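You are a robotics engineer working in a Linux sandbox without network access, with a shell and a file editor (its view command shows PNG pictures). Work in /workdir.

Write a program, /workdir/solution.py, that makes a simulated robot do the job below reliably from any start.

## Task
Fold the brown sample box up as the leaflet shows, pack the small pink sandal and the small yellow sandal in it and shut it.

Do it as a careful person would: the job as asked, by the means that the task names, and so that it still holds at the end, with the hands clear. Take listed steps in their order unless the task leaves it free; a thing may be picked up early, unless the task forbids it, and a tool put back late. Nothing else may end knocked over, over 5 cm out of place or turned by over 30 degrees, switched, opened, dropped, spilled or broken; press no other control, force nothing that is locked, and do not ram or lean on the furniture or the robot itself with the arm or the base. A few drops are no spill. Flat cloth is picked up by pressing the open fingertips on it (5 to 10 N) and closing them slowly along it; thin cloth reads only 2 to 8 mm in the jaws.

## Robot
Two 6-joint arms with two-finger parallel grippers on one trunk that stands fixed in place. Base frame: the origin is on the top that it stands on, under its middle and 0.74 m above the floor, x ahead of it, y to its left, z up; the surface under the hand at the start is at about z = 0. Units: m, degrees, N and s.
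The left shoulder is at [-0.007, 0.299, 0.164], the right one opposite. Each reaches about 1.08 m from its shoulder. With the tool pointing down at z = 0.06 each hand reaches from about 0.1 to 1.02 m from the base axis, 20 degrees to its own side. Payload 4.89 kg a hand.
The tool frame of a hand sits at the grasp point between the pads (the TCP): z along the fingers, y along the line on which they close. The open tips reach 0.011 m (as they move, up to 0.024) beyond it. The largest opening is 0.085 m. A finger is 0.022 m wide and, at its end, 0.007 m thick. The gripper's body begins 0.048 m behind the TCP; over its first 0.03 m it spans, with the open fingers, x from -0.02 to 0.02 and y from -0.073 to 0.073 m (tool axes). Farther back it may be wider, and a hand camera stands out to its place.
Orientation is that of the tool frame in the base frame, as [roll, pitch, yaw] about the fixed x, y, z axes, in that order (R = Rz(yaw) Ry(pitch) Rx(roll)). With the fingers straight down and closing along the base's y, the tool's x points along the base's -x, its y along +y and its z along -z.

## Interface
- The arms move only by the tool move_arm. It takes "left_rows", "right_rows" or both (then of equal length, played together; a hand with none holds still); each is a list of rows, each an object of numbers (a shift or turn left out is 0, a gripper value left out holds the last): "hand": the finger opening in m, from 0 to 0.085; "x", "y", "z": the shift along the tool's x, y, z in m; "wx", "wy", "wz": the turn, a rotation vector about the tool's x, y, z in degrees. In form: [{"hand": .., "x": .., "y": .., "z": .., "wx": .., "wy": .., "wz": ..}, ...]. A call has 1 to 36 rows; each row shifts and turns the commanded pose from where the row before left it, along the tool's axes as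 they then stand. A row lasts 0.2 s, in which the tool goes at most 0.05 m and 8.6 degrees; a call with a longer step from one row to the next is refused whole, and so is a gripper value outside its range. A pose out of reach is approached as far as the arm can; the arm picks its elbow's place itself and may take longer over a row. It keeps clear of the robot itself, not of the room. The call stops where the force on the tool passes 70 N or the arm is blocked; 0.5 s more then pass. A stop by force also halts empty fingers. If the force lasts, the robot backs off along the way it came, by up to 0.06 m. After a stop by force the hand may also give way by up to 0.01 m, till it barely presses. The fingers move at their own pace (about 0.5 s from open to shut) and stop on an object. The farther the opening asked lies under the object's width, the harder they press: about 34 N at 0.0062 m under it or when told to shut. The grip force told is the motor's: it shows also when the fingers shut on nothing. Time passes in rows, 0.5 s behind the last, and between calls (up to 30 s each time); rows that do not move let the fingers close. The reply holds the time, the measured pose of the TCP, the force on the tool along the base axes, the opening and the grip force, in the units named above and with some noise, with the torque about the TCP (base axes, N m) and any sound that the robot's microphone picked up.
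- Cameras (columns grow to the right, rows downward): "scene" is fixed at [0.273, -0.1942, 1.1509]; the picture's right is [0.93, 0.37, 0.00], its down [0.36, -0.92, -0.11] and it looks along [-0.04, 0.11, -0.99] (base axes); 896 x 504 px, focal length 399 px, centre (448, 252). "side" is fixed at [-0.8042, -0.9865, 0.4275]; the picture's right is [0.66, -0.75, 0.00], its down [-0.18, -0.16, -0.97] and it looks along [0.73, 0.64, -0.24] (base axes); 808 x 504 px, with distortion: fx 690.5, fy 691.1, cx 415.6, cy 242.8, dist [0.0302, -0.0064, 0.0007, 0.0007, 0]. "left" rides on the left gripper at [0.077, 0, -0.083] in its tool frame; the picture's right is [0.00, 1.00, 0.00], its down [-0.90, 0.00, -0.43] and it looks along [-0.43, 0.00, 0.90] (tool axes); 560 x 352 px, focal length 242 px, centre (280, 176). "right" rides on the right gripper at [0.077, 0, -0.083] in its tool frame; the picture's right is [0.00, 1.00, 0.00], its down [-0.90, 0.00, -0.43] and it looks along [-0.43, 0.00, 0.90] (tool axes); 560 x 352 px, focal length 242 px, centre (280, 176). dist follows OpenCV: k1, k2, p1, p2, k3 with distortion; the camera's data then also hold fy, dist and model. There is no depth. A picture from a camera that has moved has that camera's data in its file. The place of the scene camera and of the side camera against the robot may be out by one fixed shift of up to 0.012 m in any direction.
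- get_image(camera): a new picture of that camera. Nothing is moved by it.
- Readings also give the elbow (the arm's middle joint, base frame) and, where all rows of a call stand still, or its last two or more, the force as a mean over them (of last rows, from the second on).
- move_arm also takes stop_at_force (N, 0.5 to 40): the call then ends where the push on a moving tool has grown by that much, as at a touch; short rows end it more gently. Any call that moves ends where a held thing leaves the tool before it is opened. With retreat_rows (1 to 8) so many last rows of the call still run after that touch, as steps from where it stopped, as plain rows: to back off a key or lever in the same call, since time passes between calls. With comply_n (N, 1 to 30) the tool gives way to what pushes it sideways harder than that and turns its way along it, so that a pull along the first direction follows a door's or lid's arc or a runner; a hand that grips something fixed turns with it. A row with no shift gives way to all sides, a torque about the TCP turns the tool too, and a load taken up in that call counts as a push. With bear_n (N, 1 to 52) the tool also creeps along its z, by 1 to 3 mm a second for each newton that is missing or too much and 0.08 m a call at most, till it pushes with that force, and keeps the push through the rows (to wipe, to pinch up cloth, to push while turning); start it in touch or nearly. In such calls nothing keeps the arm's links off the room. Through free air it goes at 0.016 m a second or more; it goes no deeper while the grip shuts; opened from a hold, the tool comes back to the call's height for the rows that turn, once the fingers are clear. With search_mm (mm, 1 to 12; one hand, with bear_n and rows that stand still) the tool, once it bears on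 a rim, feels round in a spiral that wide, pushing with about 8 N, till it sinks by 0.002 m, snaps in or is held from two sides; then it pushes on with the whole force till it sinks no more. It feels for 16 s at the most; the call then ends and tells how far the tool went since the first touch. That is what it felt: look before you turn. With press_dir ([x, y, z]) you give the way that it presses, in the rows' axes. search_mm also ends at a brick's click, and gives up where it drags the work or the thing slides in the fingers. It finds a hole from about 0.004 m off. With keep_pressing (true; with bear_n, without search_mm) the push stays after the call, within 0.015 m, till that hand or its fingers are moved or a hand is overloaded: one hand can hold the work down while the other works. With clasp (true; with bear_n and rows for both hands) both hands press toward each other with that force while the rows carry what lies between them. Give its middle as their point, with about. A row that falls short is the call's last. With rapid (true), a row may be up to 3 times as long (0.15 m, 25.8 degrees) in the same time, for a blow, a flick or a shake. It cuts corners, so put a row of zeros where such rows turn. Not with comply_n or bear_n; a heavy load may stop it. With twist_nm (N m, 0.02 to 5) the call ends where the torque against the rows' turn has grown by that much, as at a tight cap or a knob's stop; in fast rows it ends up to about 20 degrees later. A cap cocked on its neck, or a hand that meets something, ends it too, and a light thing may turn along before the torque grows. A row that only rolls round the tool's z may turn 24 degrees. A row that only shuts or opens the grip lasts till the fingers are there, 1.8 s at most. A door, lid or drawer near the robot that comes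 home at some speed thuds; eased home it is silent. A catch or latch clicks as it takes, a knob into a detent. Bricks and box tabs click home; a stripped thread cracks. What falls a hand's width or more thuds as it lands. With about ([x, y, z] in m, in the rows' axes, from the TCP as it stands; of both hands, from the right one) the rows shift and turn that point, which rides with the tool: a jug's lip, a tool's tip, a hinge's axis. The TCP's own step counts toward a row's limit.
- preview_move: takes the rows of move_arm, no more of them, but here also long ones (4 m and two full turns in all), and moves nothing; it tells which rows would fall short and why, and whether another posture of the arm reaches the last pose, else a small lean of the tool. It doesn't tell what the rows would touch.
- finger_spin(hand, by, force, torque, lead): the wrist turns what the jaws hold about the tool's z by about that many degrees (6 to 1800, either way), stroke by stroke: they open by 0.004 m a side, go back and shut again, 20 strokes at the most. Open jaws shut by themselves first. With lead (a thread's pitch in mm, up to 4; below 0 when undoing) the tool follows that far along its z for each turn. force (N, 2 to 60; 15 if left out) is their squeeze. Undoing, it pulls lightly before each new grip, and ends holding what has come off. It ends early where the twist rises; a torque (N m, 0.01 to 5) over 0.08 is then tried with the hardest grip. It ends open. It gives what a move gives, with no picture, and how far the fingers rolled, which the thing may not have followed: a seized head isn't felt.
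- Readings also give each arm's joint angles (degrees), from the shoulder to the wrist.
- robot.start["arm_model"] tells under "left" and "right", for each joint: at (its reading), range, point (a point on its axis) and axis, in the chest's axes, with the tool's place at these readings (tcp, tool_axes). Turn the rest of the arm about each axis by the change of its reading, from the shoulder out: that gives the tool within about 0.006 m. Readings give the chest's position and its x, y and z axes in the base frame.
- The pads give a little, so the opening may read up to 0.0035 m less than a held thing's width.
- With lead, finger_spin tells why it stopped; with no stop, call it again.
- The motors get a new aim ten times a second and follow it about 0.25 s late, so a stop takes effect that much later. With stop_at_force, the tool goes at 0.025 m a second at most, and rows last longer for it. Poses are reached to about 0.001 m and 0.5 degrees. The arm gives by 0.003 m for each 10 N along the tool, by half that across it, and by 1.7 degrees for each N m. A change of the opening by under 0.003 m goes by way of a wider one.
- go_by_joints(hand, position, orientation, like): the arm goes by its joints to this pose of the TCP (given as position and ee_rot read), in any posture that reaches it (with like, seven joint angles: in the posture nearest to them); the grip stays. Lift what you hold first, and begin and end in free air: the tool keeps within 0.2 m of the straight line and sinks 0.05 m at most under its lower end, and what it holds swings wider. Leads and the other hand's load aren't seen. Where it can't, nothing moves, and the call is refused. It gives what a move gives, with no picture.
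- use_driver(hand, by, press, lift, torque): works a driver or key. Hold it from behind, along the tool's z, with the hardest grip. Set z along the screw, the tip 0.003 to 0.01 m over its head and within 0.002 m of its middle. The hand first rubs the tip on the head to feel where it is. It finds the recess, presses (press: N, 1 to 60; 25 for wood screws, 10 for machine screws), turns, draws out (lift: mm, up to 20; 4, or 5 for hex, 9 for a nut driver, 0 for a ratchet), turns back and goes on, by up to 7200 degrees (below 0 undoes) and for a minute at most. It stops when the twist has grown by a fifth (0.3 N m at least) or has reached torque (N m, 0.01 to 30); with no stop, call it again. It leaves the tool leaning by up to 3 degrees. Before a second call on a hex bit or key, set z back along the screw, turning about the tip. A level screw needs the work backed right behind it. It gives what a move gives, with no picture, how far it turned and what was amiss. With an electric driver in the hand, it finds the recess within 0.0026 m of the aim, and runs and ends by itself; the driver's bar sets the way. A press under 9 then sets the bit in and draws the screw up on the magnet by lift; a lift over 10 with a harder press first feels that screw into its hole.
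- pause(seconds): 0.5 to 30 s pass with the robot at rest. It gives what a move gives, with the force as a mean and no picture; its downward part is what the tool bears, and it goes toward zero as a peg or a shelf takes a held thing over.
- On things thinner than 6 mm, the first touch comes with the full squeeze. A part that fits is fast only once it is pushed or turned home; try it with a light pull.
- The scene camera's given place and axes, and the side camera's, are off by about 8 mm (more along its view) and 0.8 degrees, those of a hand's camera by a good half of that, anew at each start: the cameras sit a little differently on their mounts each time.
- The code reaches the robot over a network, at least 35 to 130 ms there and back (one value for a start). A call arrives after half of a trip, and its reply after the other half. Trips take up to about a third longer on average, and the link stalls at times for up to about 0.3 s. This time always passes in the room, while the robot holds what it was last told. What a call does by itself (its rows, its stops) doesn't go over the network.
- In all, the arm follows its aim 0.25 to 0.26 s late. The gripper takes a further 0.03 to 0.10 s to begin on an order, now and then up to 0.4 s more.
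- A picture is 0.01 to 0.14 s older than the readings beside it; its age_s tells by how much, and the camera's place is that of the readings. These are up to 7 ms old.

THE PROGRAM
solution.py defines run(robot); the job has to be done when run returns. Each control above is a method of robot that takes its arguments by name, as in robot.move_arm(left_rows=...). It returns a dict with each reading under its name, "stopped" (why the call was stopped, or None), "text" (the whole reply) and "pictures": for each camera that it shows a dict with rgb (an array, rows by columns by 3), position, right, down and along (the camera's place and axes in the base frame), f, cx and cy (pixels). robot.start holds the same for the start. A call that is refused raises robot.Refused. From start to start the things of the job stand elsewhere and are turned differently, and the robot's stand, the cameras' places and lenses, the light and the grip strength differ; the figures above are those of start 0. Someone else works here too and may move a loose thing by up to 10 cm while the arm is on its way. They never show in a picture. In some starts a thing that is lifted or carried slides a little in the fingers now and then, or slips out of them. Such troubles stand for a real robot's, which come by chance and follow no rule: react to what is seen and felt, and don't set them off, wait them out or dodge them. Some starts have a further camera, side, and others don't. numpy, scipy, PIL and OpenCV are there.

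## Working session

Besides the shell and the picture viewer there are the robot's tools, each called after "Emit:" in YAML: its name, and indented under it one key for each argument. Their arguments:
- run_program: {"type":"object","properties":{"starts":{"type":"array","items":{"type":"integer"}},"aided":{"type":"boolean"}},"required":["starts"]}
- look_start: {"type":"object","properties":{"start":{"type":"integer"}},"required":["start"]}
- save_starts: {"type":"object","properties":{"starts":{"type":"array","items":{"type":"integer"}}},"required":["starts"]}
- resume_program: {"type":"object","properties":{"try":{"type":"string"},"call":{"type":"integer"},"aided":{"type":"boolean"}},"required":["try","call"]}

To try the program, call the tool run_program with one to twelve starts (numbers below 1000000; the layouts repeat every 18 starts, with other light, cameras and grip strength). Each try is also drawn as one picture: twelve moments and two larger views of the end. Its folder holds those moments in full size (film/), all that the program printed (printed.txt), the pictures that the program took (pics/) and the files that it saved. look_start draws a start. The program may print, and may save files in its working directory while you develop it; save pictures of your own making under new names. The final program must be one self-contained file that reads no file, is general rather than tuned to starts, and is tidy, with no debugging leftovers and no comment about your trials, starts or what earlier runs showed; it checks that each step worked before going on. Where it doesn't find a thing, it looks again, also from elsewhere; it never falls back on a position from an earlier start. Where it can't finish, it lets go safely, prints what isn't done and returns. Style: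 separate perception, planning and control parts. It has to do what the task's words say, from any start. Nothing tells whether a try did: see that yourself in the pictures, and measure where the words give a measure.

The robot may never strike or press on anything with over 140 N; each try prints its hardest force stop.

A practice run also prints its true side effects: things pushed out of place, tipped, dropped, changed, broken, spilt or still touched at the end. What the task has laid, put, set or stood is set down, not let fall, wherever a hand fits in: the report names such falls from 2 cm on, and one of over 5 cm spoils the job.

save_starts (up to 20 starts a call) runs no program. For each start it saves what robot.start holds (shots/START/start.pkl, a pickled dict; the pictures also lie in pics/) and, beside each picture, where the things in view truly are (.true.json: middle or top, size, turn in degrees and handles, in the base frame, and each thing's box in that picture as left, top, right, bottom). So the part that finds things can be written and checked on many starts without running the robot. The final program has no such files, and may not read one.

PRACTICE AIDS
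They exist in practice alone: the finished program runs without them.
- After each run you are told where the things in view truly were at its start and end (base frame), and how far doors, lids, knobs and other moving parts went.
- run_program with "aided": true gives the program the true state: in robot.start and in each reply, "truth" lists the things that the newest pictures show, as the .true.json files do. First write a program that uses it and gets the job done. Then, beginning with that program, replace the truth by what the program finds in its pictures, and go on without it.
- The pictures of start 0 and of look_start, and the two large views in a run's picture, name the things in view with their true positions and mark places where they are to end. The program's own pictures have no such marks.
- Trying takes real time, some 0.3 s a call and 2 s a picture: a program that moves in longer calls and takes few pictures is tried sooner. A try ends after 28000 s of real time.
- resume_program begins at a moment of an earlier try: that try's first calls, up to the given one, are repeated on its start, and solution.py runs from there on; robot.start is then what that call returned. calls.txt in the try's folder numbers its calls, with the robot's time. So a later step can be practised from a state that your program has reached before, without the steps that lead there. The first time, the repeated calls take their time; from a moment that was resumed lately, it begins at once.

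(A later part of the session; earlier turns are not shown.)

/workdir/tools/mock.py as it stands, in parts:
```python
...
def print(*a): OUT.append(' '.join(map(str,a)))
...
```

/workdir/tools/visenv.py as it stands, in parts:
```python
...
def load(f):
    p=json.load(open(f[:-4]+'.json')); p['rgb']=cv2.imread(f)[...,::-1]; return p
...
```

View /workdir/runs/095_start60/film.png

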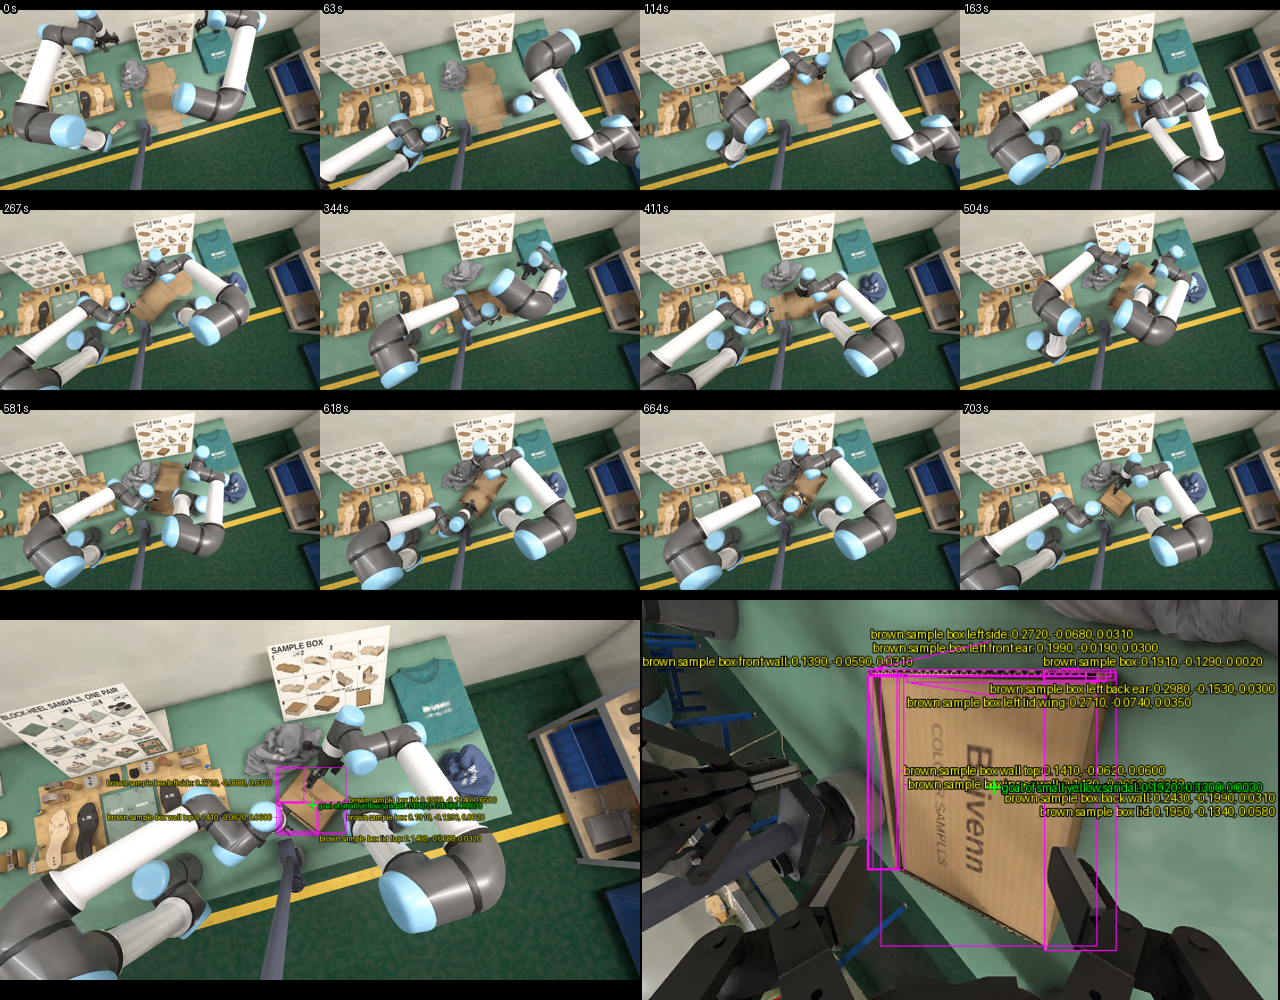

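```bash
cd /workdir && cp solution.py old/final_v2.py; cat src/a_base.py src/a_things.py src/j_job.py
```

```text
"""Folds the brown sample box up, packs the small pink and the small yellow sandal in it and shuts it."""

import collections
import copy
import math
import re

import cv2
import numpy as np
from scipy import ndimage, optimize
from scipy.spatial.transform import Rotation

# ----------------------------------------------------------------------------------------------
# Geometry
# ----------------------------------------------------------------------------------------------

UP = np.array([0.0, 0.0, 1.0])
HANDS = ("left", "right")
OTHER = {"left": "right", "right": "left"}


def vec(*parts):
    return np.array(parts, float)


def unit(v):
    v = np.asarray(v, float)
    return v / math.sqrt(v @ v)


def dots(a, b):
    return (a * b).sum(-1)


def cross(a, b):
    return vec(a[1] * b[2] - a[2] * b[1], a[2] * b[0] - a[0] * b[2], a[0] * b[1] - a[1] * b[0])


def sind(angle):
    return math.sin(math.radians(angle))


def cosd(angle):
    return math.cos(math.radians(angle))


def wrap(angle):
    return (angle + 180.0) % 360.0 - 180.0


def heading(angle):
    return vec(cosd(angle), sind(angle), 0.0)


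def azimuth(v):
    return math.degrees(math.atan2(v[1], v[0]))


def turn(axis, angle):
    x, y, z = unit(axis)
    k = np.array([[0, -z, y], [z, 0, -x], [-y, x, 0]])
    return np.eye(3) + sind(angle) * k + (1 - cosd(angle)) * (k @ k)


def frame(z, x):
    """Tool axes with the fingers along z and the camera side as near to x as can be."""
    z = unit(z)
    x = unit(x - z * (x @ z))
    return np.column_stack([x, cross(z, x), z])


def pointing_down(yaw, lean=0.0, toward=0.0):
    """Fingers down, camera side at azimuth yaw, the wrist leaning toward another azimuth."""
    return turn(heading(toward + 90), lean) @ frame(-UP, heading(yaw))


def steps(first, last, size):
    return np.linspace(first, last, max(1, math.ceil(abs(last - first) / size - 1e-9)) + 1)[1:]


def grid_over(low, counts, cell):
    """Places on the table, from the low corner on."""
    return np.stack(np.meshgrid(*(first + cell * np.arange(count) for first, count in zip(low, counts)), [0.0],
                                indexing="ij"), -1)[:, :, 0]


# ----------------------------------------------------------------------------------------------
# The box and the sandals
# ----------------------------------------------------------------------------------------------

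CARD = 0.003
HALF_U, HALF_V, WALL, RIM = 0.1015, 0.0865, 0.058, 0.061
EAR_V, EAR = 0.083, 0.06
INNER_V, INNER = 0.151, 0.056
LID_V, LID, FLAP_V, FLAP = -0.145, 0.1625, -0.3075, 0.05
WING_U, WING = 0.097, 0.0495
WING_OUTLINE = [(0.005, 0), (0.009, 0.012), (0.021, 0.025), (0.04, 0.038), (0.059, WING), (0.137, WING), (0.159, 0)]
EAR_OUTLINE = [(0, 0.003), (EAR, 0.003), (EAR, 0.047), (0.042, 0.057), (0, 0.057)]

COLOURS = ("pink", "yellow")
SOLE, SOLE_TOP = np.array([(-67, 0), (-62, 12), (-51, 18), (-20, 20), (6, 24), (28, 26), (44, 23), (58, 12), (68, -4), (68, -17),
                           (60, -22), (36, -26), (20, -26), (4, -20), (-13, -13), (-34, -19), (-50, -19), (-62, -12)]) / 1000, 0.011


class Failed(Exception):
    """A step that can't be done or didn't work."""


class Place:
    """A place and turn on the table. Of the box, u runs to its left side and v to its front wall; of a sandal, u to its toe."""

    def __init__(self, x, y, angle):
        self.origin, self.angle = vec(x, y, 0.0), wrap(angle)
        self.u, self.v = heading(angle), heading(angle + 90)
        self.axes = np.column_stack([self.u, self.v, UP])

    def at(self, u, v, z=0.0):
        return self.origin + u * self.u + v * self.v + z * UP

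    def local(self, points):
        return (points - self.origin) @ self.axes

    def near(self, other, distance, angle):
        return np.linalg.norm(other.origin - self.origin) < distance and abs(wrap(other.angle - self.angle)) < angle


def mirrored(half):
    return half + [(-u, v) for u, v in half[::-1]]


def blank():
    """The flat blank: for each convex panel its parent, a point of its crease, the way out from there, and its outline."""
    panels = {
        "base": (None, (0, 0), (0, 1), mirrored([(HALF_U, -HALF_V), (HALF_U, HALF_V)])),
        "front": ("base", (0, HALF_V), (0, 1), mirrored([(0.103, HALF_V), (0.103, 0.1445)])),
        "top": ("front", (0, 0.1445), (0, 1), mirrored([(0.103, 0.1445), (0.099, INNER_V)])),
        "inner": ("top", (0, INNER_V), (0, 1), mirrored([(0.099, INNER_V), (0.096, INNER_V + INNER)])),
        "back": ("base", (0, -HALF_V), (0, -1), mirrored([(0.103, -HALF_V), (0.103, LID_V)])),
        "lid": ("back", (0, LID_V), (0, -1), mirrored([(WING_U, LID_V), (WING_U, FLAP_V)])),
        "flap": ("lid", (0, FLAP_V), (0, -1), mirrored([(0.092, FLAP_V), (0.081, FLAP_V - FLAP)])),
    }
    for s in (1, -1):
        inner, outer = s * HALF_U, s * (HALF_U + WALL)
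        panels["side", s] = ("base", (inner, 0), (s, 0), [(inner, -EAR_V), (outer, -EAR_V), (outer, EAR_V), (inner, EAR_V)])
        panels["wing", s] = ("lid", (s * WING_U, 0), (s, 0), [(s * (WING_U + out), LID_V - far) for far, out in WING_OUTLINE])
        for e in (1, -1):
            panels["ear", s, e] = (("side", s), (0, e * EAR_V), (0, e),
                                   [(s * (HALF_U + up), e * (EAR_V + far)) for far, up in EAR_OUTLINE])
    return panels


PANELS = blank()
CREASES = list(PANELS)[1:]
EARS = [crease for crease in CREASES if crease[0] == "ear"]
SLABS = [np.array([(u, v, z) for u, v in panel[3] for z in (0, CARD)]) for panel in PANELS.values()]
FLAT = dict.fromkeys(CREASES, 0.0)


def panel_frames(box, angles):
    """For each panel, the turn and the shift that take it from the flat blank to where it is."""
    frames = {"base": (box.axes, box.origin)}
    for name in CREASES:
        parent, hinge, out, _ = PANELS[name]
        fold, hinge = turn(vec(out[1], -out[0], 0), angles[name]), vec(*hinge, CARD / 2)
        axes, origin = frames[parent]
        frames[name] = (axes @ fold, origin + axes @ (hinge - fold @ hinge))
    return np.array([axes for axes, _ in frames.values()]), np.array([origin for _, origin in frames.values()])


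def off_blank(box, points):
    """How far the points lie outside the flat blank."""
    u, v, _ = np.moveaxis(box.local(points), -1, 0)
    return np.min([np.max([abs(u) - half, v - front, back - v], 0) for half, back, front in (
        (HALF_U + WALL, FLAP_V, EAR_V + EAR), (HALF_U, FLAP_V - FLAP, INNER_V + INNER))], 0)


# ----------------------------------------------------------------------------------------------
# Control: the folds
# ----------------------------------------------------------------------------------------------

def prise_edge(arms, hand, stroke):
    """Pushes on a flat panel's edge and takes it along upward, so that it stays ajar."""
    radius, depth = stroke.crease.reach + 0.006, 0.0025
    arms.settle(hand, stroke.start)
    for _ in range(3):
        if arms.move(hand, stroke.at(radius + FINGER, -depth, RAKE), step=0.004):
            return
        if arms.force(hand)[2] > 5:
            break
        depth += (8 - arms.force(hand)[2]) / 3500
    ground = arms.pose(hand)[0][2]
    radius -= 0.008
    for _ in range(6):
        if arms.move(hand, stroke.at(radius + FINGER, -depth, RAKE), step=0.004) or arms.pose(hand)[0][2] > ground + 0.0018:
            return
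        felt = arms.force(hand) @ stroke.crease.out
        if felt > 10:
            break
        radius -= min(0.0035, (13 - felt) / 2000)
    arms.move(hand, *stroke.prise(radius, depth))


def raise_panel(arms, hand, hold, stroke, angle):
    """Prises a panel ajar if it is flat, then takes it with the fingers' backs till it stands."""
    holder, ajar = OTHER[hand], angle > 12
    for _ in range(6):
        if not ajar:
            prise_edge(arms, hand, stroke)
        arms.must(hand, raised(stroke.start, max(arms.aim[hand][0][2] - stroke.start[0][2], 0.0)), stroke.start, step=0.02)
        if arms.move(hand, stroke.pose(15), *stroke.arc(15, 85, 7), settle=3) == OUT_OF_REACH:
            break
        ajar = arms.force(hand)[2] > 8
        if not ajar and (angle > 40 or arms.force(hand) @ stroke.crease.out > 1.2):
            return
        if arms.force(holder)[2] < 25:
            arms.bear_down(holder, hold, 40)
        if not ajar:
            arms.must(hand, raised(stroke.start, 0.04))
    raise Failed("the fingertips don't catch the panel's edge")


def fold_over(arms, hand, hold, stroke, angle, last):
    """Folds a panel far enough over that it springs back to where it belongs."""
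    arms.pin(OTHER[hand], hold, 40)
    raise_panel(arms, hand, hold, stroke, angle)
    arms.must(hand, *stroke.arc(85, last - 25, 7), *stroke.arc(last - 25, last, 4), settle=3)
    arms.must(hand, *stroke.arc(last, 50, 12), raised(stroke.pose(50), 0.07))
    arms.unpin(OTHER[hand], hold)


def pinch(arms, hand, what):
    if not 0.0012 < arms.grip(hand, 0.0, 3) < 0.007:
        raise Failed(f"the jaws missed {what}")


def twist_ear(arms, hand, hold, path, dwell):
    """Turns an ear far enough in that it springs back to where it belongs; tells whether it stayed in the jaws."""
    arms.pin(OTHER[hand], hold, 30)
    arms.must(hand, opened(path[0], 0.035))
    pinch(arms, hand, "the ear")
    arms.must(hand, *path[1:], swing=8.4, settle=dwell)
    kept, clear = arms.width(hand) > 0.0012, opened(path[-4], 0.035)
    arms.must(hand, *path[-2:-5:-1], swing=8.4)
    arms.must(hand, clear, clear, clear, backed(clear, 0.06))
    arms.unpin(OTHER[hand], hold)
    return kept


def roll_front(arms, hand, hold, stroke, angle):
    """Rolls the front wall over the ears and keeps it in the jaws."""
    arms.pin(OTHER[hand], hold, 40)
    if angle > 70:
        arms.must(hand, *stroke.catch_limp(), step=0.014)
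    else:
        raise_panel(arms, hand, hold, stroke, angle)
        arms.must(hand, *stroke.arc(85, 176, 5), *stroke.catch(), step=0.008)
    arms.must(hand, *stroke.roll(), step=0.006)
    if not 0.006 < arms.grip(hand, 0.004, 3) < 0.034:
        raise Failed("the front wall isn't between the jaws")
    arms.unpin(OTHER[hand], hold)


def press_tabs(arms, hand, rim, tabs):
    """Presses on the front wall till its tabs click home, and stays on it lightly; tells how many did."""
    clicks = 0
    arms.must(hand, raised(rim, 0.004))
    for depth in np.arange(0.004, 0.028, 0.003):
        stopped = arms.move(hand, raised(rim, -depth), step=0.004)
        clicks += arms.reading["text"].count("click")
        if stopped or clicks >= tabs or arms.force(hand)[2] > 58:
            break
    arms.must(hand, (arms.pose(hand)[0] - 0.003 * UP, *rim[1:]))
    return clicks


def lift_lid(arms, hand, hold, path):
    arms.pin(OTHER[hand], hold, 35)
    arms.must(hand, opened(path[0], 0.04))
    pinch(arms, hand, "the lid's wing")
    arms.must(hand, *path[1:], settle=23)
    clear = opened(path[6], 0.04)
    arms.must(hand, *path[-2:5:-1])
    arms.must(hand, clear, clear, clear, backed(clear, 0.06))
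    arms.unpin(OTHER[hand], hold)


def push_lid(arms, hand, hold, path):
    arms.pin(OTHER[hand], hold, 25)
    arms.must(hand, *path[:-7])
    arms.must(hand, *path[-7:-3], step=0.01)
    arms.must(hand, *path[-3:], step=0.01)
    arms.unpin(OTHER[hand], hold)


def tuck_flap(arms, hand, box, along, shove):
    """The hand that straddles the lid presses it home while the other guides the flap in."""
    axes, (over, start, middle, end) = arms.aim[hand][1], shove
    arms.must(OTHER[hand], start)
    arms.must(OTHER[hand], middle, end, step=0.006)
    arms.must(hand, straddle(box, along, axes, 11), step=0.003)
    arms.must(OTHER[hand], raised(start, 0.003), over)
    arms.must(hand, straddle(box, along, axes, -3), step=0.003, settle=3)
    position, _, opening = arms.aim[hand]
    clear = (position - 0.006 * box.v + 0.004 * UP, axes, opening)
    arms.must(hand, clear, raised(clear, 0.1))


# ----------------------------------------------------------------------------------------------
# Control: the job
# ----------------------------------------------------------------------------------------------

TRIES = 5
SHUT = {"back": 89.0, "lid": 92.0, "flap": 88.0}


def chosen(scored, what):
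    if scored[1] is None:
        raise Failed(f"no room to {what}")
    return scored[1]


class Job:
    """What is known of the box, the sandals and the table, and the steps of the work."""

    def __init__(self, robot):
        self.robot, self.arms = robot, Arms(robot)
        self.mounts, self.heaps = np.zeros(MOUNT_DOUBT.shape), None
        self.box, self.angles, self.clicks = None, dict(FLAT), 0
        self.sandals, self.packed = {}, {}
        self.guesses, self.tried, self.barred = [{}], [], None

    def room(self, box=None, without=None, lid=None, sunk=0.0):
        """The room with the box at that place, without a sandal, with the lid's sweep between two angles, and with lower heaps."""
        if self.heaps is None:
            return Room(floor=0.17)
        box, swing = box or self.box, self.angles["back"] + self.angles["lid"]
        ends, up = panel_edges(box, self.angles)
        lid = lid or (swing > 12 and (swing - 7, swing + 7))
        sandals = [sandal for colour, sandal in self.sandals.items() if colour != without] + (self.contents(box) if without else [])
        return Room([(foot - sunk * UP, top - sunk * UP, radius) for foot, top, radius in self.heaps],
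                    [part for sandal in sandals for part in sandal_parts(sandal)],
                    [(*edge, CARD / 2) for edge in ends[up]] + (lid_sweep(box, *lid) if lid else []))

    def contents(self, box):
        """Where the packed sandals lie, with the box at that place."""
        return [Place(*box.at(*sandal.origin)[:2], box.angle + sandal.angle) for sandal in self.packed.values()]

    def views(self, *cameras):
        return [View(name, self.robot.get_image(camera=name)["pictures"][name], self.mounts) for name in cameras]

    def hover(self, options, what, hands=HANDS):
        """Brings a hand to the start of the best option, with the other out of its way; returns that hand and the option's number."""
        room = self.room()
        hand, number, other = chosen(plan_alone(room, options, self.arms.stands(room, hands)), what)
        self.arms.reach(room, {hand: options[number][1][0], OTHER[hand]: other})
        return hand, number

    def peer(self, target, distance, yaw, hands=HANDS):
        """Takes a hand's camera to where it sees the target; returns its view."""
        room, options = self.room(), list(viewpoints(target, distance, yaw))
        options = [(cost, path) for cost, path in options if room.margin(Postures.along(hands[0], path), True).min() > 0] or options
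        return self.views(self.hover(options, "look", hands)[0])[0]

    def survey(self):
        """Finds the box, the cameras' mounts, the sandals and the free part of the table."""
        self.mounts[:] = 0
        views = self.views(*CAMERAS)
        target = search_box(views, FLAT, *WORK_AREA, range(0, 360, 4)).at(0.02, 0.02)
< truncated lines 369-414 >
... the box."""
        before, aims = self.box, dict(self.arms.aim)
        self.look()
        if not self.box.near(before, 0.012, 4):
            raise Failed("the box isn't where it was")
        self.arms.reach(self.room(), aims)

    def persist(self, what, done, action, tries=TRIES):
        """Does a step till it is seen to be done."""
        self.tried, unsure = [], False
        for left in range(tries, -1, -1):
            try:
                if unsure:
                    self.look()
                    unsure = False
                if done():
                    return
                if left:
                    action()
            except (Failed, self.robot.Refused) as trouble:
                print(f"Trouble with the step '{what}': {trouble}")
                self.arms.let_go()
                unsure = self.heaps is not None
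        raise Failed(what)

    def drag(self, goal):
        options = list(drag_paths(self.box, goal, drag_load(self.box, self.heaps)))
        hand, number = self.hover(options, "slide the blank")
        self.look_again()
        _, start, end = options[number][1]
        self.arms.pin(hand, start, 14)
        shift = end[0] - start[0]
        shares = steps(0, 1, 1 / min(30, max(1, np.linalg.norm(shift) / 0.005)))
        self.arms.push(hand, -UP, 14, [share * shift for share in (*shares, 1, 1)])
        self.box = goal
        self.arms.settle(hand, raised(self.arms.aim[hand], 0.12))
        self.look()

    def overlap(self, boxes):
        return Room(self.heaps).crowding(boxes, self.angles)[1]

    def pull_clear(self):
        """Slides the flat blank out from under what lies on it."""
        for colour in COLOURS:
            self.clear_away(colour)
        places = places_round(self.box, 0.1, (0,))
        self.drag(places[np.argmin(self.overlap(places))])

    def carry(self, goal):
        """Slides the box to the goal, or as far toward it as one grasp allows."""
        arms, room, sides = self.arms, self.room(), [side for side in (1, -1) if self.angles["side", side] > 60]
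        route = plan_route(room, self.box, goal, self.angles)
        while len(route) > 1 and plan_alone(room, carry_paths(self.box, route, sides), arms.stands(room))[0] < 0:
            route = route[:len(route) * 2 // 3]
        hand, number = self.hover(list(carry_paths(self.box, route, sides)), "move the box")
        self.look_again()
        path = list(carry_paths(self.box, route, sides))[number][1]
        arms.must(hand, path[1])
        arms.must(hand, path[2], path[3], step=0.008, settle=2)
        if arms.width(hand) < 0.0012:
            raise Failed("the jaws missed the side wall")
        self.box = route[-1]
        arms.must(hand, *path[4:], settle=1)
        position, axes, _ = arms.aim[hand]
        clear = (position + 0.016 * np.sign(self.box.local(position)[0]) * self.box.u, axes, 0.07)
        arms.must(hand, (position, axes, 0.035), (position, axes, 0.035), clear, clear, backed(clear, 0.07))

    def bring(self, place, options, sweep, lid, hands):
        """Moves the box to the place, or near it, where the panels have room to swing and the arms to work."""
        flat = max(self.angles["side", 1], self.angles["side", -1]) < 60
        places = places_round(self.box, 0.1, (0,)) if flat else places_round(place or self.box, 0.03, (0, 8, -8))
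        if not flat and self.box.near(places[0], 0.012, 5):
            places.insert(0, self.box)
        high = np.max([self.room().crowding(places, {**self.angles, **angles})[0] for angles in sweep], 0)
        low = self.room().crowding(places, self.angles)[1]
        goal = chosen(plan_place(places, np.maximum(high - 0.004, 0) + np.maximum(low - low[0] - 0.01, 0),
                                 lambda box: plan_pair(self.room(box, lid=lid), options(box), hands)[0],
                                 AMPLE / 2 if self.tried[:-1] else FAIR), "work on the box")
        for _ in range(4):
            if self.box.near(goal, 0.008, 180 if flat else 2):
                return
            (self.drag if flat else self.carry)(goal)

    def set_up(self, place, options, sweep=({},), lid=None, hands=HANDS):
        """Gets the box and both hands ready for one of the options; returns the working hand, the other's hold and the detail."""
        for colour in COLOURS:
            self.clear_away(colour)
        self.bring(place, options, sweep, lid, hands)
        ways = list(options(self.box))
        hand, number, hold = chosen(plan_pair(self.room(lid=lid), ways, hands, self.tried[:-1]), "work on the box")
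        self.tried.append((hand, number))
        self.arms.reach(self.room(), {hand: ways[number][1][0], OTHER[hand]: backed(ways[number][2][hold][1], HOVER)})
        self.look_again()
        _, _, holds, detail = list(options(self.box))[number]
        return hand, holds[hold][1], detail

    def expect(self, *guesses):
        """Tells the next look how the creases may stand; they may also be as they were."""
        self.guesses = [*guesses, {}]

    def fold_panel(self, crease, place, options, last, *guesses):
        sweep = [{crease: angle} for angle in (14, 45, 90, last - 30)]
        hand, hold, stroke = self.set_up(place, lambda box: options(box, last), sweep)
        self.expect(*guesses, {crease: 30.0})
        fold_over(self.arms, hand, hold, stroke, self.angles[crease], last)
        self.look()

    def fold_side(self, side, place):
        self.fold_panel(("side", side), place, lambda box, last: side_strokes(box, side, last), SIDE_FOLD,
                        {("side", side): 90.0, ("ear", side, 1): -39.0, ("ear", side, -1): -39.0})

    def fold_wing(self, side, place):
        self.fold_panel(("wing", side), place, lambda box, last: wing_strokes(box, side, last), WING_FOLD, {("wing", side): 90.0})

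    def fold_flap(self, place):
        self.fold_panel("flap", place, flap_strokes, FLAP_FOLD, {"flap": float(FLAP_REST)})

    def fold_ear(self, side, end, place):
        ear = ("ear", side, end)
        hand, hold, path = self.set_up(place, lambda box: ear_twists(box, side, end, self.angles[ear]))
        self.expect({ear: 90.0}, {ear: 20.0})
        if not twist_ear(self.arms, hand, hold, path, 24 if end < 0 else 5):
            self.expect({ear: 45.0}, {ear: 15.0})
        self.look()

    def fold_front(self, place):
        arms = self.arms
        hand, hold, stroke = self.set_up(place, front_strokes, [{"inner": 90}, {"front": 45, "inner": 90}], hands=("left",))
        self.expect({"front": 90.0, "top": 85.0, "inner": 95.0}, {"front": 50.0, "top": 35.0, "inner": 65.0},
                    {"front": 50.0, "top": 3.0, "inner": 54.0}, {"inner": 45.0})
        roll_front(arms, hand, hold, stroke, self.angles["front"] + self.angles["top"] + self.angles["inner"])
        self.press_rim(1, {OTHER[hand]: [arms.aim[hand]]})
        for side in (-1, 1):
            if self.clicks == 1:
                self.press_rim(side, arms.stands(self.room()))

    def press_rim(self, side, stands):
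        """Presses the front wall home on one side; the other hand, if it holds the wall, lets go meanwhile."""
        arms, options = self.arms, list(rim_presses(self.box, side))
        hand, number, other = chosen(plan_alone(self.room(), options, stands), "press the tabs home")
        over, rim = options[number][1]
        arms.reach(self.room(), {hand: over, OTHER[hand]: other})
        self.clicks += press_tabs(arms, hand, rim, 2 - self.clicks)
        if other[0][2] < RIM:
            arms.grip(OTHER[hand], 0.035, 3)
            arms.must(OTHER[hand], raised(arms.aim[OTHER[hand]], 0.08), step=0.02)
        arms.must(hand, raised(rim, 0.008), over)
        self.look()

    def raise_back(self, place):
        hand, hold, path = self.set_up(place, lambda box: lid_lifts(box, self.angles["back"] + 0.6 * self.angles["lid"], self.contents(box)),
                                       lid=(0, 90))
        self.expect({"back": 35.0, "lid": 0.0})
        lift_lid(self.arms, hand, hold, path)
        self.look()

    def shut_lid(self, place):
        arms = self.arms
        if self.angles["back"] + 0.6 * self.angles["lid"] < 24:
            self.raise_back(place)
        hand, hold, (path, along) = self.set_up(place, lid_pushes, lid=(0, 180 - TUCK_GAP), hands=("right",))
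        self.expect(SHUT, {"back": 68.0, "lid": 53.0}, {"back": 85.0, "lid": 65.0})
        push_lid(arms, hand, hold, path)
        room, options = self.room(lid=(175 - TUCK_GAP, 180 - TUCK_GAP)), list(flap_shoves(self.box, along))
        shove = options[chosen(plan_alone(room, options, {OTHER[hand]: [arms.aim[hand]]}), "tuck the flap in")[1]][1]
        arms.reach(room, {OTHER[hand]: shove[0]})
        tuck_flap(arms, hand, self.box, along, shove)
        self.robot.pause(seconds=3)
        self.look()

    def move_sandal(self, colour, goals, grips, sunk=0.0):
        """Takes a sandal to one of the goals and sets it down there; returns False if there is no way to."""
        arms, room, sandal = self.arms, self.room(without=colour, sunk=sunk), self.sandals[colour]
        choice = plan_transfer(room, sandal, goals, grips, arms.stands(room), self.barred)[1] if goals else None
        if choice is None:
            return False
        hand, grip, (_, goal, ground), other = choice
        arms.reach(room, {hand: sandal_path(sandal, grip)[0], OTHER[hand]: other})
        seen = search_sandal(self.views(hand), colour, sandal.origin[:2] - 0.03, sandal.origin[:2] + 0.03)
        if seen is None or not seen.near(sandal, 0.02, 12):
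            self.find_sandal(colour)
            raise Failed(f"the {colour} sandal isn't where it was")
        over, pick = sandal_path(seen, grip, CARD * (off_blank(self.box, seen.origin) < 0))
        above, place = (opened(pose, 0.01) for pose in sandal_path(goal, grip, ground))
        self.barred = grip.part
        arms.must(hand, raised(pick, 0.06), step=0.025)
        arms.must(hand, pick, step=0.005, stop_at_force=20)
        self.barred = None
        gripped = arms.force(hand)[2] < 6 and arms.grip(hand, 0.01, 3) > 0.02
        if gripped:
            self.carry_sandal(room, hand, opened(over, 0.01), above, place)
            gripped = arms.width(hand) > 0.02
        arms.grip(hand, np.clip(arms.width(hand) + 0.008, pick[2] - 0.006, 0.085), 3)
        arms.must(hand, raised(arms.aim[hand], max(0.0, over[0][2] - arms.aim[hand][0][2])))
        self.sandals[colour] = gripped and search_sandal(self.views(hand), colour, goal.origin[:2] - 0.05, goal.origin[:2] + 0.05) or seen
        if self.sandals[colour] is seen:
            self.find_sandal(colour)
            raise Failed(f"the jaws missed the {colour} sandal or lost it")
        return True

    def carry_sandal(self, room, hand, over, above, place):
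        """Takes what the jaws hold to its place; if the way is barred, it is put back."""
        arms, pick = self.arms, self.arms.aim[hand]
        try:
            arms.must(hand, over, step=0.025)
            if arms.width(hand) > 0.02:
                arms.reach(room, {hand: above}, SANDAL_REACH)
            if arms.width(hand) > 0.02:
                arms.must(hand, raised(place, 0.02), step=0.025)
                arms.move(hand, raised(place, 0.0005), step=0.008)
        except Failed:
            arms.move(hand, raised(arms.aim[hand], over[0][2] - arms.aim[hand][0][2]), over, pick, step=0.025)
            raise

    def park(self, colour, boxes):
        """Puts a sandal on a free place. Where that is tight, it looks closely, leaves the heaps less room, or moves the other one."""
        for sunk in (0.0, 0.02, 0.04):
            if self.move_sandal(colour, parking_goals(self.room(without=colour), boxes, 0.008 + 0.4 * sunk), GRIPS, sunk):
                return
            self.find_sandal(colour)
        for other in set(self.sandals) - {colour}:
            goals = parking_goals(self.room(without=other), boxes, 0.016)
            self.move_sandal(other, [goal for goal in goals if not goal[1].near(self.sandals[other], 0.05, 181)], GRIPS, 0.02)
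        raise Failed(f"no room to put the {colour} sandal aside")

    def clear_away(self, colour):
        """Puts a sandal aside if it lies where the box will need room."""
        boxes = [self.box, *(WORK_PLACES if self.angles["back"] < 12 else ())]
        for _ in range(0 if colour in self.packed else TRIES):
            if colour not in self.sandals:
                self.find_sandal(colour)
            if room_beside(self.sandals[colour], boxes) > 0.012:
                return
            self.park(colour, boxes)

    def pack(self, colour):
        self.look()
        goals = packing_goals(self.box, self.contents(self.box))
        if self.move_sandal(colour, goals, [grip for grip in GRIPS if abs(grip.lean) < 40 and abs(grip.tilt) < 10]):
            self.look()
            if lies_in(self.box, self.sandals[colour]):
                sandal = self.sandals.pop(colour)
                self.packed[colour] = Place(*self.box.local(sandal.origin)[:2], sandal.angle - self.box.angle)
        else:
            self.park(colour, [self.box])

    def work(self):
        def stands(crease, least):
            return lambda: self.angles[crease] > least

        self.persist("find the box", lambda: self.heaps is not None, self.survey, 3)
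        self.persist("pull the blank clear", lambda: self.overlap([self.box])[0] < 0.008, self.pull_clear)
        self.persist("fold the left side up", stands(("side", 1), 78), lambda: self.fold_side(1, None), 8)
        self.persist("fold the right side up", stands(("side", -1), 78), lambda: self.fold_side(-1, SIDE_PLACE))
        for side, end, place in ((1, 1, SIDE_PLACE), (1, -1, SIDE_PLACE), (-1, 1, SIDE_PLACE), (-1, -1, FRONT_PLACE)):
            self.persist("turn an ear in", stands(("ear", side, end), 70), lambda: self.fold_ear(side, end, place))
        self.persist("roll the front wall in", lambda: self.clicks and self.angles["front"] > 78, lambda: self.fold_front(FRONT_PLACE))
        self.persist("fold the left wing", stands(("wing", 1), 78), lambda: self.fold_wing(1, FLAP_PLACE))
        self.persist("fold the flap", stands("flap", 45), lambda: self.fold_flap(FLAP_PLACE))
        self.persist("fold the right wing", stands(("wing", -1), 78), lambda: self.fold_wing(-1, WING_PLACE))
        self.persist("raise the back wall", stands("back", 27), lambda: self.raise_back(LID_PLACE))
        for colour in COLOURS:
            self.persist(f"pack the {colour} sandal", lambda: colour in self.packed, lambda: self.pack(colour), 8)
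        self.persist("shut the lid", lambda: self.angles["back"] + self.angles["lid"] > 172, lambda: self.shut_lid(LID_PLACE))


def run(robot):
    job = Job(robot)
    try:
        job.work()
        print("The box is folded, packed and shut.")
    except (Failed, robot.Refused) as trouble:
        job.arms.let_go()
        print(f"Not done: {trouble}, and the steps after it.")
```

```bash
cd /workdir && ls runs/095_start60/film runs/095_start60/pics | head -80; sed -n 190,245p src/j_job.py; cat shots/6/pics/*scene*.true.json | python -c "
import json,sys
d=json.load(sys.stdin)
print(type(d))
for t in (d if isinstance(d,list) else d.get('things',d)): print(str(t)[:260])
" | grep -i shirt
```

```text
runs/095_start60/film:
00_0s.png
01_63s.png
02_114s.png
03_163s.png
04_267s.png
05_344s.png
06_411s.png
07_504s.png
08_581s.png
09_618s.png
10_664s.png
11_703s.png

runs/095_start60/pics:
000_left.json
000_left.png
000_right.json
000_right.png
000_scene.json
000_scene.png
000_side.json
000_side.png
001_scene.json
001_scene.png
002_left.json
002_left.png
003_right.json
003_right.png
007_right.json
007_right.png
009_right.json
009_right.png
012_right.json
012_right.png
013_scene.json
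013_scene.png
019_left.json
019_left.png
021_left.json
021_left.png
024_left.json
024_left.png
025_scene.json
025_scene.png
027_left.json
027_left.png
028_scene.json
028_scene.png
031_left.json
031_left.png
044_left.json
044_left.png
047_scene.json
047_scene.png
048_left.json
048_left.png
049_right.json
049_right.png
056_scene.json
056_scene.png
057_left.json
057_left.png
058_right.json
058_right.png
061_scene.json
061_scene.png
062_left.json
062_left.png
063_right.json
063_right.png
070_scene.json
070_scene.png
071_left.json
071_left.png
072_right.json
072_right.png
074_scene.json
074_scene.png
075_left.json
        """Finds the box, the cameras' mounts, the sandals and the free part of the table."""
        self.mounts[:] = 0
        views = self.views(*CAMERAS)
        target = search_box(views, FLAT, *WORK_AREA, range(0, 360, 4)).at(0.02, 0.02)
        for hand in HANDS[::-1]:
            self.arms.reach(self.room(), {OTHER[hand]: RESTS[OTHER[hand]][-1]})
            views += [self.peer(target, distance, yaw, (hand,)) for distance, yaw in ((0.36, 180), (0.3, -90), (0.27, 0))]
            views += self.views("scene")
        fit = Fit(views, search_box(views[3:], FLAT, *WORK_AREA, range(0, 360, 4)), FLAT, calibrate=True)
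        if not fit.sound:
            raise Failed("the flat box isn't seen")
        self.box = fit.box
        views += [self.peer(vec(0.16, 0.14, 0), 0.34, 0, ("left",)), *self.views("scene")]
        self.spot_sandals(views[-2:])
        self.heaps = find_heaps(views, self.box, self.sandals.values())

    def spot_sandals(self, views):
        """Notes where the sandals lie, if their straps aren't where they were."""
        for colour in set(COLOURS) - set(self.packed):
            known = self.sandals.get(colour)
            seen = known if known and shows_sandal(views, colour, known) else search_sandal(views, colour, *WORK_AREA)
            if seen and not (known and np.linalg.norm(seen.at(0.03, 0) - known.at(0.03, 0)) < 0.012):
                self.sandals[colour] = seen

    def find_sandal(self, colour):
        """Looks for a sandal near its last place, then all over the work area."""
        targets = [self.sandals[colour].origin] if colour in self.sandals else []
        targets += [vec(0.16, 0.14, 0), self.box.origin, vec(0.3, 0.05, 0), vec(0.08, 0.1, 0), vec(0.3, -0.3, 0)]
        for count, target in enumerate(targets):
            sandal = search_sandal([self.peer(target, 0.34, 90 * count), *self.views("scene")], colour, *WORK_AREA)
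            if sandal:
                self.sandals[colour] = sandal
                return
        raise Failed(f"the {colour} sandal isn't seen")

    def look(self):
        """Finds the box and its creases' angles again, from other viewpoints too if need be."""
        views = self.views(*CAMERAS)
        self.spot_sandals(views)
        for yaw in (180, -90, 0, 90, None):
            fit = track_box(views, self.box, self.angles, self.guesses)
            if fit.sound:
                self.box, self.angles, self.guesses = fit.box, fit.angles, [{}]
                return
            if yaw is not None:
                views = [*views[-2:], self.peer(fit.box.origin, 0.42, yaw), *self.views("scene")]
        raise Failed("the box isn't seen")

    def look_again(self):
        """Looks just before the hands touch the box."""
        before, aims = self.box, dict(self.arms.aim)
        self.look()
        if not self.box.near(before, 0.012, 4):
            raise Failed("the box isn't where it was")
        self.arms.reach(self.room(), aims)

{'name': 'grey t-shirt', 'centre': [0.43, -0.019, 0.048], 'corners': [[0.31, -0.011, 0.013], [0.485, -0.132, 0.001], [0.541, 0.015, 0.002], [0.35, 0.108, 0.018]], 'top_z': 0.145, 'box': [367, 140, 446, 232]}
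{'name': 'folded teal t-shirt', 'centre': [0.467, -0.724, 0.029], 'size': [0.286, 0.372, 0.02], 'yaw': -89.0, 'tilt': 0, 'foot_top_z': [0.02, 0.039], 'box': [572, 65, 689, 161]}
{'name': 'folded teal t-shirt', 'centre': [0.484, -0.719, 0.009], 'size': [0.286, 0.372, 0.02], 'yaw': -91.0, 'tilt': 0, 'foot_top_z': [-0.004, 0.022], 'box': [568, 79, 605, 162]}
```

```bash
cd /workdir && cat src/c_plan.py src/d_view.py
```

```text
# ----------------------------------------------------------------------------------------------
# Planning: the room, the box and free paths
# ----------------------------------------------------------------------------------------------

FRINGE = 0.025
RESTS = {"left": [(vec(0.3, 0.3, 0.3), pointing_down(180), 0.0)],
         "right": [(vec(0.36, -0.42, 0.3), pointing_down(180), 0.0), (vec(-0.235, -0.625, 0.35), pointing_down(35), 0.0)]}


def panel_edges(box, angles):
    """The two ends of each panel's edges, and which of these edges are raised."""
    corners = [(slab[::2] + slab[1::2]) / 2 @ axes.T + origin for slab, axes, origin in zip(SLABS, *panel_frames(box, angles))]
    ends = np.concatenate([np.stack([ring, np.roll(ring, -1, 0)], 1) for ring in corners])
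    return ends, ends[..., 2].mean(1) > 0.011


def sandal_parts(sandal):
    return [(sandal.at(-0.048, 0), sandal.at(0, 0), 0.02), (sandal.at(0.02, 0, 0.003), sandal.at(0.042, 0, 0.003), 0.027)]


class Room:
    """What there is to keep clear of: heaps and loose things, the box's raised panels, and what lies beyond the work area."""

    def __init__(self, heaps=(), loose=(), walls=(), floor=0.075):
        self.things, self.walls, self.floor = [*heaps, *loose], list(walls), floor
        self.fringed = [*((*heap[:2], heap[2] + FRINGE) for heap in heaps), *loose]

    def margin(self, postures, walls=False):
        ends, radii = postures.part(FOREARM_LINK)
        x, y, z = np.moveaxis(ends, -1, 0)
        beyond = np.maximum((0.7 * z - np.maximum(x - 0.49, -0.72 - y)) / 1.22, z - 0.27)
        margins = [postures.own_margin(), (beyond.min(-1) - radii).min(-1)]
        if self.things:
            margins.append(capsule_gap((ends, radii), capsules(self.things)))
        if walls and self.walls:
            margins += [capsule_gap(postures.part(1, HAND_LINK), capsules(self.walls)) - 0.025,
                        capsule_gap(postures.part(HAND_LINK), capsules(self.walls))]
        return np.min(margins, 0)

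    def scores(self, postures, costs, walls=False):
        """The least margin along each path, less its cost; a jump of the wrist counts as a failure."""
        jumps = (np.abs(np.diff(postures.q, axis=-2)) > 120).any((-1, -2))
        return np.where(jumps, -1.0, np.minimum(self.margin(postures, walls).min(-1), 0.03)) - costs

    def crowding(self, boxes, angles):
        """For each of the box's places, how deep its raised edges and its flat ones get into other things."""
        ends, up = panel_edges(Place(0, 0, 0), angles)
        ends = np.array([ends @ box.axes.T + box.origin for box in boxes])[:, :, None]
        raised_gaps = capsule_gap((ends[:, up], vec(0.006)), capsules(self.fringed + POLE + FOOTINGS))
        flat_gaps = capsule_gap((ends[:, ~up], vec(0.0)), capsules(self.fringed)) if self.things else np.zeros((len(boxes), 0))
        return -raised_gaps.min(1, initial=0.0), -flat_gaps.min(1, initial=0.0)


def free_path(start, goal, margins):
    """Joint angles from start to goal along which none of margins(q) gets worse than at the ends."""
    least = margins(np.array([start, goal])).min(0, initial=0.0) - 0.002

    def reach(a, b):
        shares = steps(0, 1, 2.5 / max(2.5, np.abs(b - a).max()))
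        blocked = (margins(a + (b - a) * shares[:, None]) < least).any(1)
        return np.argmax(blocked) / len(shares) if blocked.any() else 1.0

    if reach(start, goal) == 1.0:
        return [start, goal]
    rng = np.random.default_rng(1)
    low = np.maximum(np.minimum(start, goal) - vec(35, 35, 45, 45, 30, 40), JOINT_RANGE[:, 0])
    high = np.minimum(np.maximum(start, goal) + vec(35, 35, 45, 45, 30, 40), JOINT_RANGE[:, 1])
    low[4], high[4] = max(low[4], 20), min(high[4], 160)
    weight = vec(1, 1, 1, 0.5, 0.5, 0.2)
    trees = [([start], [-1]), ([goal], [-1])]

    def grow(tree, target):
        near = int(np.argmin(np.abs((np.array(tree[0]) - target) * weight).sum(1)))
        share = reach(tree[0][near], target)
        if share > 0:
            tree[0].append(tree[0][near] + (target - tree[0][near]) * (share if share == 1.0 else 0.8 * share))
            tree[1].append(near)
        return share

    def branch(tree):
        nodes, i = [], len(tree[0]) - 1
        while i >= 0:
            nodes.append(tree[0][i])
            i = tree[1][i]
        return nodes

    for count in range(400):
        first, second = trees[count % 2], trees[1 - count % 2]
        if grow(first, rng.uniform(low, high)) > 0 and grow(second, first[0][-1]) == 1.0:
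            path = branch(trees[0])[::-1] + branch(trees[1])[1:]
            for _ in range(40):
                if len(path) < 3:
                    break
                i = int(rng.integers(len(path) - 2))
                j = int(rng.integers(i + 1, len(path) - 1))
                a = path[i] + (path[i + 1] - path[i]) * rng.uniform() ** 2
                b = path[j + 1] + (path[j] - path[j + 1]) * rng.uniform() ** 2
                if reach(path[i], path[j + 1]) == 1.0:
                    path = path[:i + 1] + path[j + 1:]
                elif reach(a, b) == 1.0:
                    path = path[:i + 1] + [a, b] + path[j + 1:]
            return path
    return None


def plan_travel(room, hand, start, goal, other, load=0.0):
    """Tool poses that lead through free air from start to goal, or None; load tells how far a held thing stands out."""
    opening, other = max(start[2], goal[2]), Postures.along(OTHER[hand], [other])
    ends = Postures.along(hand, [(*end[:2], opening) for end in (start, goal)])
    lowest = min(room.floor + load / 2, ends.lowest(HAND_LINK).min())

    def margins(q):
        postures = Postures(hand, q, opening)
        spare = [room.margin(postures, True), postures.margin_to(other) - 0.012, postures.lowest(HAND_LINK) - lowest]
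        if load:
            held = np.repeat(postures.positions[:, None, None], 2, 2)
            spare.append(capsule_gap((held, vec(load)), capsules(POLE + FOOTINGS + room.walls)))
        return np.column_stack(spare)

    if not ends.reached.all() or ends.margin_to(other)[0, 1] < -0.006:
        return None
    corners = free_path(*ends.q[0], margins)
    if corners is None:
        return None
    path, last = [], start
    joints = np.array([a + (b - a) * share for a, b in zip(corners, corners[1:])
                       for share in steps(0, 1, 1 / max(1.0, np.abs(b - a).max()))])
    dense = [(position, axes, goal[2]) for position, axes in zip(*forward_kinematics(hand, joints)[:2])]
    for here, ahead in zip(dense, dense[1:]):
        if np.linalg.norm(ahead[0] - last[0]) > 0.047 or np.trace(last[1].T @ ahead[1]) < 1 + 2 * cosd(8.2):
            path.append(here)
            last = here
    return path + [goal]


def free_rests(room, hand):
    return [pose for pose in RESTS[hand] if room.margin(Postures.along(hand, [pose]), True).min() > 0]


def plan_legs(room, aims, goals, load=0.0):
    """The travels (hand, path) that bring both hands to their goals; one may first have to make way."""
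    orders = [[(hand, goals[hand]), (OTHER[hand], goals[OTHER[hand]])] for hand in HANDS[::-1]]
    orders += [[(hand, rest), (OTHER[hand], goals[OTHER[hand]]), (hand, goals[hand])]
               for hand in HANDS for rest in free_rests(room, hand)]
    for order in orders:
        now, legs = dict(aims), []
        for hand, goal in order:
            if not alike(now[hand], goal):
                legs.append((hand, plan_travel(room, hand, now[hand], goal, now[OTHER[hand]], load)))
                now[hand] = goal
                if legs[-1][1] is None:
                    break
        else:
            return legs
    return None


def alike(first, second):
    return np.linalg.norm(first[0] - second[0]) < 0.012 and np.trace(first[1].T @ second[1]) > 1 + 2 * cosd(5)


def tip_pose(tip, axes, opening=0.0):
    """The tool pose that has the middle between the fingertips at tip."""
    return tip - tip_reach(opening) * axes[:, 2], axes, opening


def opened(pose, opening):
    return pose[0], pose[1], opening


def backed(pose, distance):
    return pose[0] - distance * pose[1][:, 2], pose[1], pose[2]


def raised(pose, height):
    return pose[0] + height * UP, pose[1], pose[2]


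LEANING = [(lean, pointing_down(yaw, lean, toward)) for lean in (0, 17, 34)
           for toward in (range(0, 360, 45) if lean else (0,)) for yaw in range(0, 360, 45)]
TIPS, HOVER = vec(0.011, 0.007, 0), 0.08
HOPELESS, FAIR, AMPLE = -0.005, 0.0, 0.016


def touching(spot, normal, axes):
    """The pose in which the closed fingertips touch a surface at the spot."""
    return tip_pose(spot + axes @ (TIPS * np.clip(20 * normal @ axes, -1, 1)), axes)


def pins(spots, cost=0.0):
    """The ways (cost, pose) to press the fingertips down on one of the spots."""
    return [(cost + lean * 1e-4, touching(spot, UP, axes)) for spot in spots for lean, axes in LEANING]


def usable_holds(room, hand, holds):
    """Those of the holds that the hand can take: their numbers, postures (on the card and over it) and scores."""
    costs, poses = zip(*holds)
    postures = Postures.along(hand, *[(pose, backed(pose, HOVER), raised(pose, 0.012)) for pose in poses])
    scores = np.minimum(room.scores(postures[:, :1], vec(*costs)), room.scores(postures[:, 1:], vec(*costs), True))
    kept = np.flatnonzero(scores > HOPELESS)
    return kept, postures[kept, 0], postures[kept, 1], scores[kept]


def plan_pair(room, options, hands=HANDS, shunned=()):
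    """The best of the options (cost, path, holds, detail): one hand follows the path while the other takes a hold.

    Returns its score, and the working hand with the numbers of the option and of the hold."""
    options, best, usable = list(options), (HOPELESS, None), {}
    postures = {hand: Postures.along(hand, *[option[1] for option in options]) for hand in hands}
    ranked = sorted(((own - 0.01 * ((hand, i) in shunned), hand, i) for hand in hands
                     for i, own in enumerate(room.scores(postures[hand], vec(*[option[0] for option in options])))), reverse=True)
    for own, hand, i in ranked:
        if own <= best[0] or best[0] >= AMPLE:
            break
        holds = options[i][2]
        if (hand, id(holds)) not in usable:
            usable[hand, id(holds)] = usable_holds(room, OTHER[hand], holds)
        numbers, pressing, hovering, margins = usable[hand, id(holds)]
        if len(numbers):
            margins = np.min([margins, pressing.margin_to(postures[hand][i]), hovering.margin_to(postures[hand][i, :1])], 0)
            if margins.max() > best[0]:
                best = (min(own, margins.max()), (hand, i, numbers[np.argmax(margins)]))
    return best


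def plan_alone(room, options, stands, walls=False):
    """The best of the options (cost, path) for one hand; stands tells, for each hand that may work, where the other may stand.

    Returns its score, and the working hand with the option's number and the other hand's pose."""
    options, best = list(options), (HOPELESS, None)
    for hand, others in stands.items():
        postures = Postures.along(hand, *[path for _, path in options])
        costs = vec(*[cost for cost, _ in options])
        own = room.scores(postures, costs, walls)
        kept = np.flatnonzero(own > best[0])
        for rank, other in enumerate(others if len(kept) else ()):
            apart = postures[kept].margin_to(Postures.along(OTHER[hand], [other])).min(-1)
            margins = np.minimum(own[kept], apart + 0.01 - costs[kept]) - 0.003 * rank - (apart < 0)
            if margins.max() > best[0]:
                best = (margins.max(), (hand, kept[np.argmax(margins)], other))
    return best


# ----------------------------------------------------------------------------------------------
# Planning: looks and moves of the whole box
# ----------------------------------------------------------------------------------------------

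HAND_CAMERA, SIGHT = vec(0.077, 0, -0.083), unit(vec(-0.22, 0, 0.97))
SIDE_PLACE, FRONT_PLACE, FLAP_PLACE = Place(0.2, -0.135, 28), Place(0.16, -0.13, -4), Place(0.16, -0.19, 45)
WING_PLACE, LID_PLACE = Place(0.155, -0.195, 65), Place(0.19, -0.13, 37)
WORK_PLACES = (SIDE_PLACE, FRONT_PLACE, FLAP_PLACE, WING_PLACE, LID_PLACE)


def viewpoints(target, distance, yaw):
    """Tool poses from which the hand's camera sees the target above the fingers, with the camera side near that yaw."""
    for aside in (0, 45, -45, 90, -90, 135, -135, 180):
        for lean, toward in ((0, 0), *((20, toward) for toward in range(0, 360, 45))):
            axes = pointing_down(yaw + aside, lean, toward)
            yield abs(aside) * 1e-4 + lean * 2e-4, [(target - axes @ (distance * SIGHT + HAND_CAMERA), axes, 0.0)]


def places_round(place, reach, turns):
    """Places round the given one, the nearest first."""
    shifts = [(x, y, swing) for x in np.linspace(-reach, reach, 9) for y in np.linspace(-reach, reach, 9) for swing in turns]
    shifts.sort(key=lambda shift: math.hypot(shift[0], shift[1], 0.003 * shift[2]))
    return [Place(place.origin[0] + x, place.origin[1] + y, place.angle + swing) for x, y, swing in shifts]


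def plan_place(places, crowding, margin_at, enough):
    """The least crowded of the places that leaves the arms enough margin, else the best compromise; returns its score and the place."""
    best, tested = (-1.0, None), []
    for i in np.argsort(crowding, kind="stable"):
        if len(tested) < 25 and not any(places[i].near(other, 0.016, 1) for other in tested):
            margin = margin_at(places[i])
            if margin > HOPELESS:
                score = min(margin, AMPLE / 2) + 5 * min(margin, FAIR) - 0.5 * crowding[i]
                best = max(best, (score, places[i]), key=lambda scored: scored[0])
            if margin >= (AMPLE / 2 if tested else enough):
                break
            tested.append(places[i])
    return best


def plan_route(room, box, goal, angles):
    """The box's places on its way to the goal, bent aside where that keeps it off other things."""
    swing, shift = wrap(goal.angle - box.angle), goal.origin - box.origin
    shares, routes = steps(0, 1, 1 / max(1, abs(swing) / 7, np.linalg.norm(shift) / 0.02)), []
    for bend in grid_over((-0.05, -0.05), (5, 5), 0.025).reshape(-1, 3):
        route = [Place(*(box.origin + share * shift + sind(180 * share) * bend)[:2], box.angle + share * swing) for share in shares]
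        high, low = room.crowding(route, angles)
        routes.append((np.mean(20 * high + low) + 0.3 * np.linalg.norm(bend), route))
    return min(routes, key=lambda costed: costed[0])[1]


def drag_load(box, heaps):
    """The point at which the flat blank resists sliding: its middle, or nearer a heap that lies on it."""
    depths = [Room([heap]).crowding([box], FLAT)[1][0] for heap in heaps]
    upon = [heaps[np.argmax(depths)][0] * vec(1, 1, 0)] if max(depths, default=0) > FRINGE else []
    return np.mean([box.at(0, -0.06), *upon * 2], 0)


def drag_paths(box, goal, load):
    """Closed fingertips slide the flat blank, in line with its load if they can. The card lags behind them."""
    shift = 1.45 * (goal.origin - box.origin)
    for u in (0, 0.05, -0.05):
        for v in (0.04, 0, -0.04, -0.115, -0.18, -0.23):
            for yaw in range(0, 360, 45):
                start = tip_pose(box.at(u, v, CARD), pointing_down(yaw))
                lever = abs(cross(unit(shift), box.at(u, v) - load)[2])
                yield 0.03 * lever + 0.006 * abs(u + 0.3 * shift @ box.u), [raised(start, HOVER), start, (start[0] + shift, *start[1:])]


def carry_paths(box, route, sides):
    """The box is slid along the route by a side wall."""
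    for side in sides:
        for along in (0.0, 0.03, -0.03):
            for camera in (1, -1):
                crease = side_crease(box, side)
                held = crease.grasp(90, along, camera, 0.0)
                start = (held[0] + 0.016 * crease.out, held[1], 0.07)
                yield abs(along) * 0.05, [backed(start, 0.06), start, (*held[:2], 0.035), held] + [
                    side_crease(stage, side).grasp(90, along, camera, 0.0) for stage in route]
```

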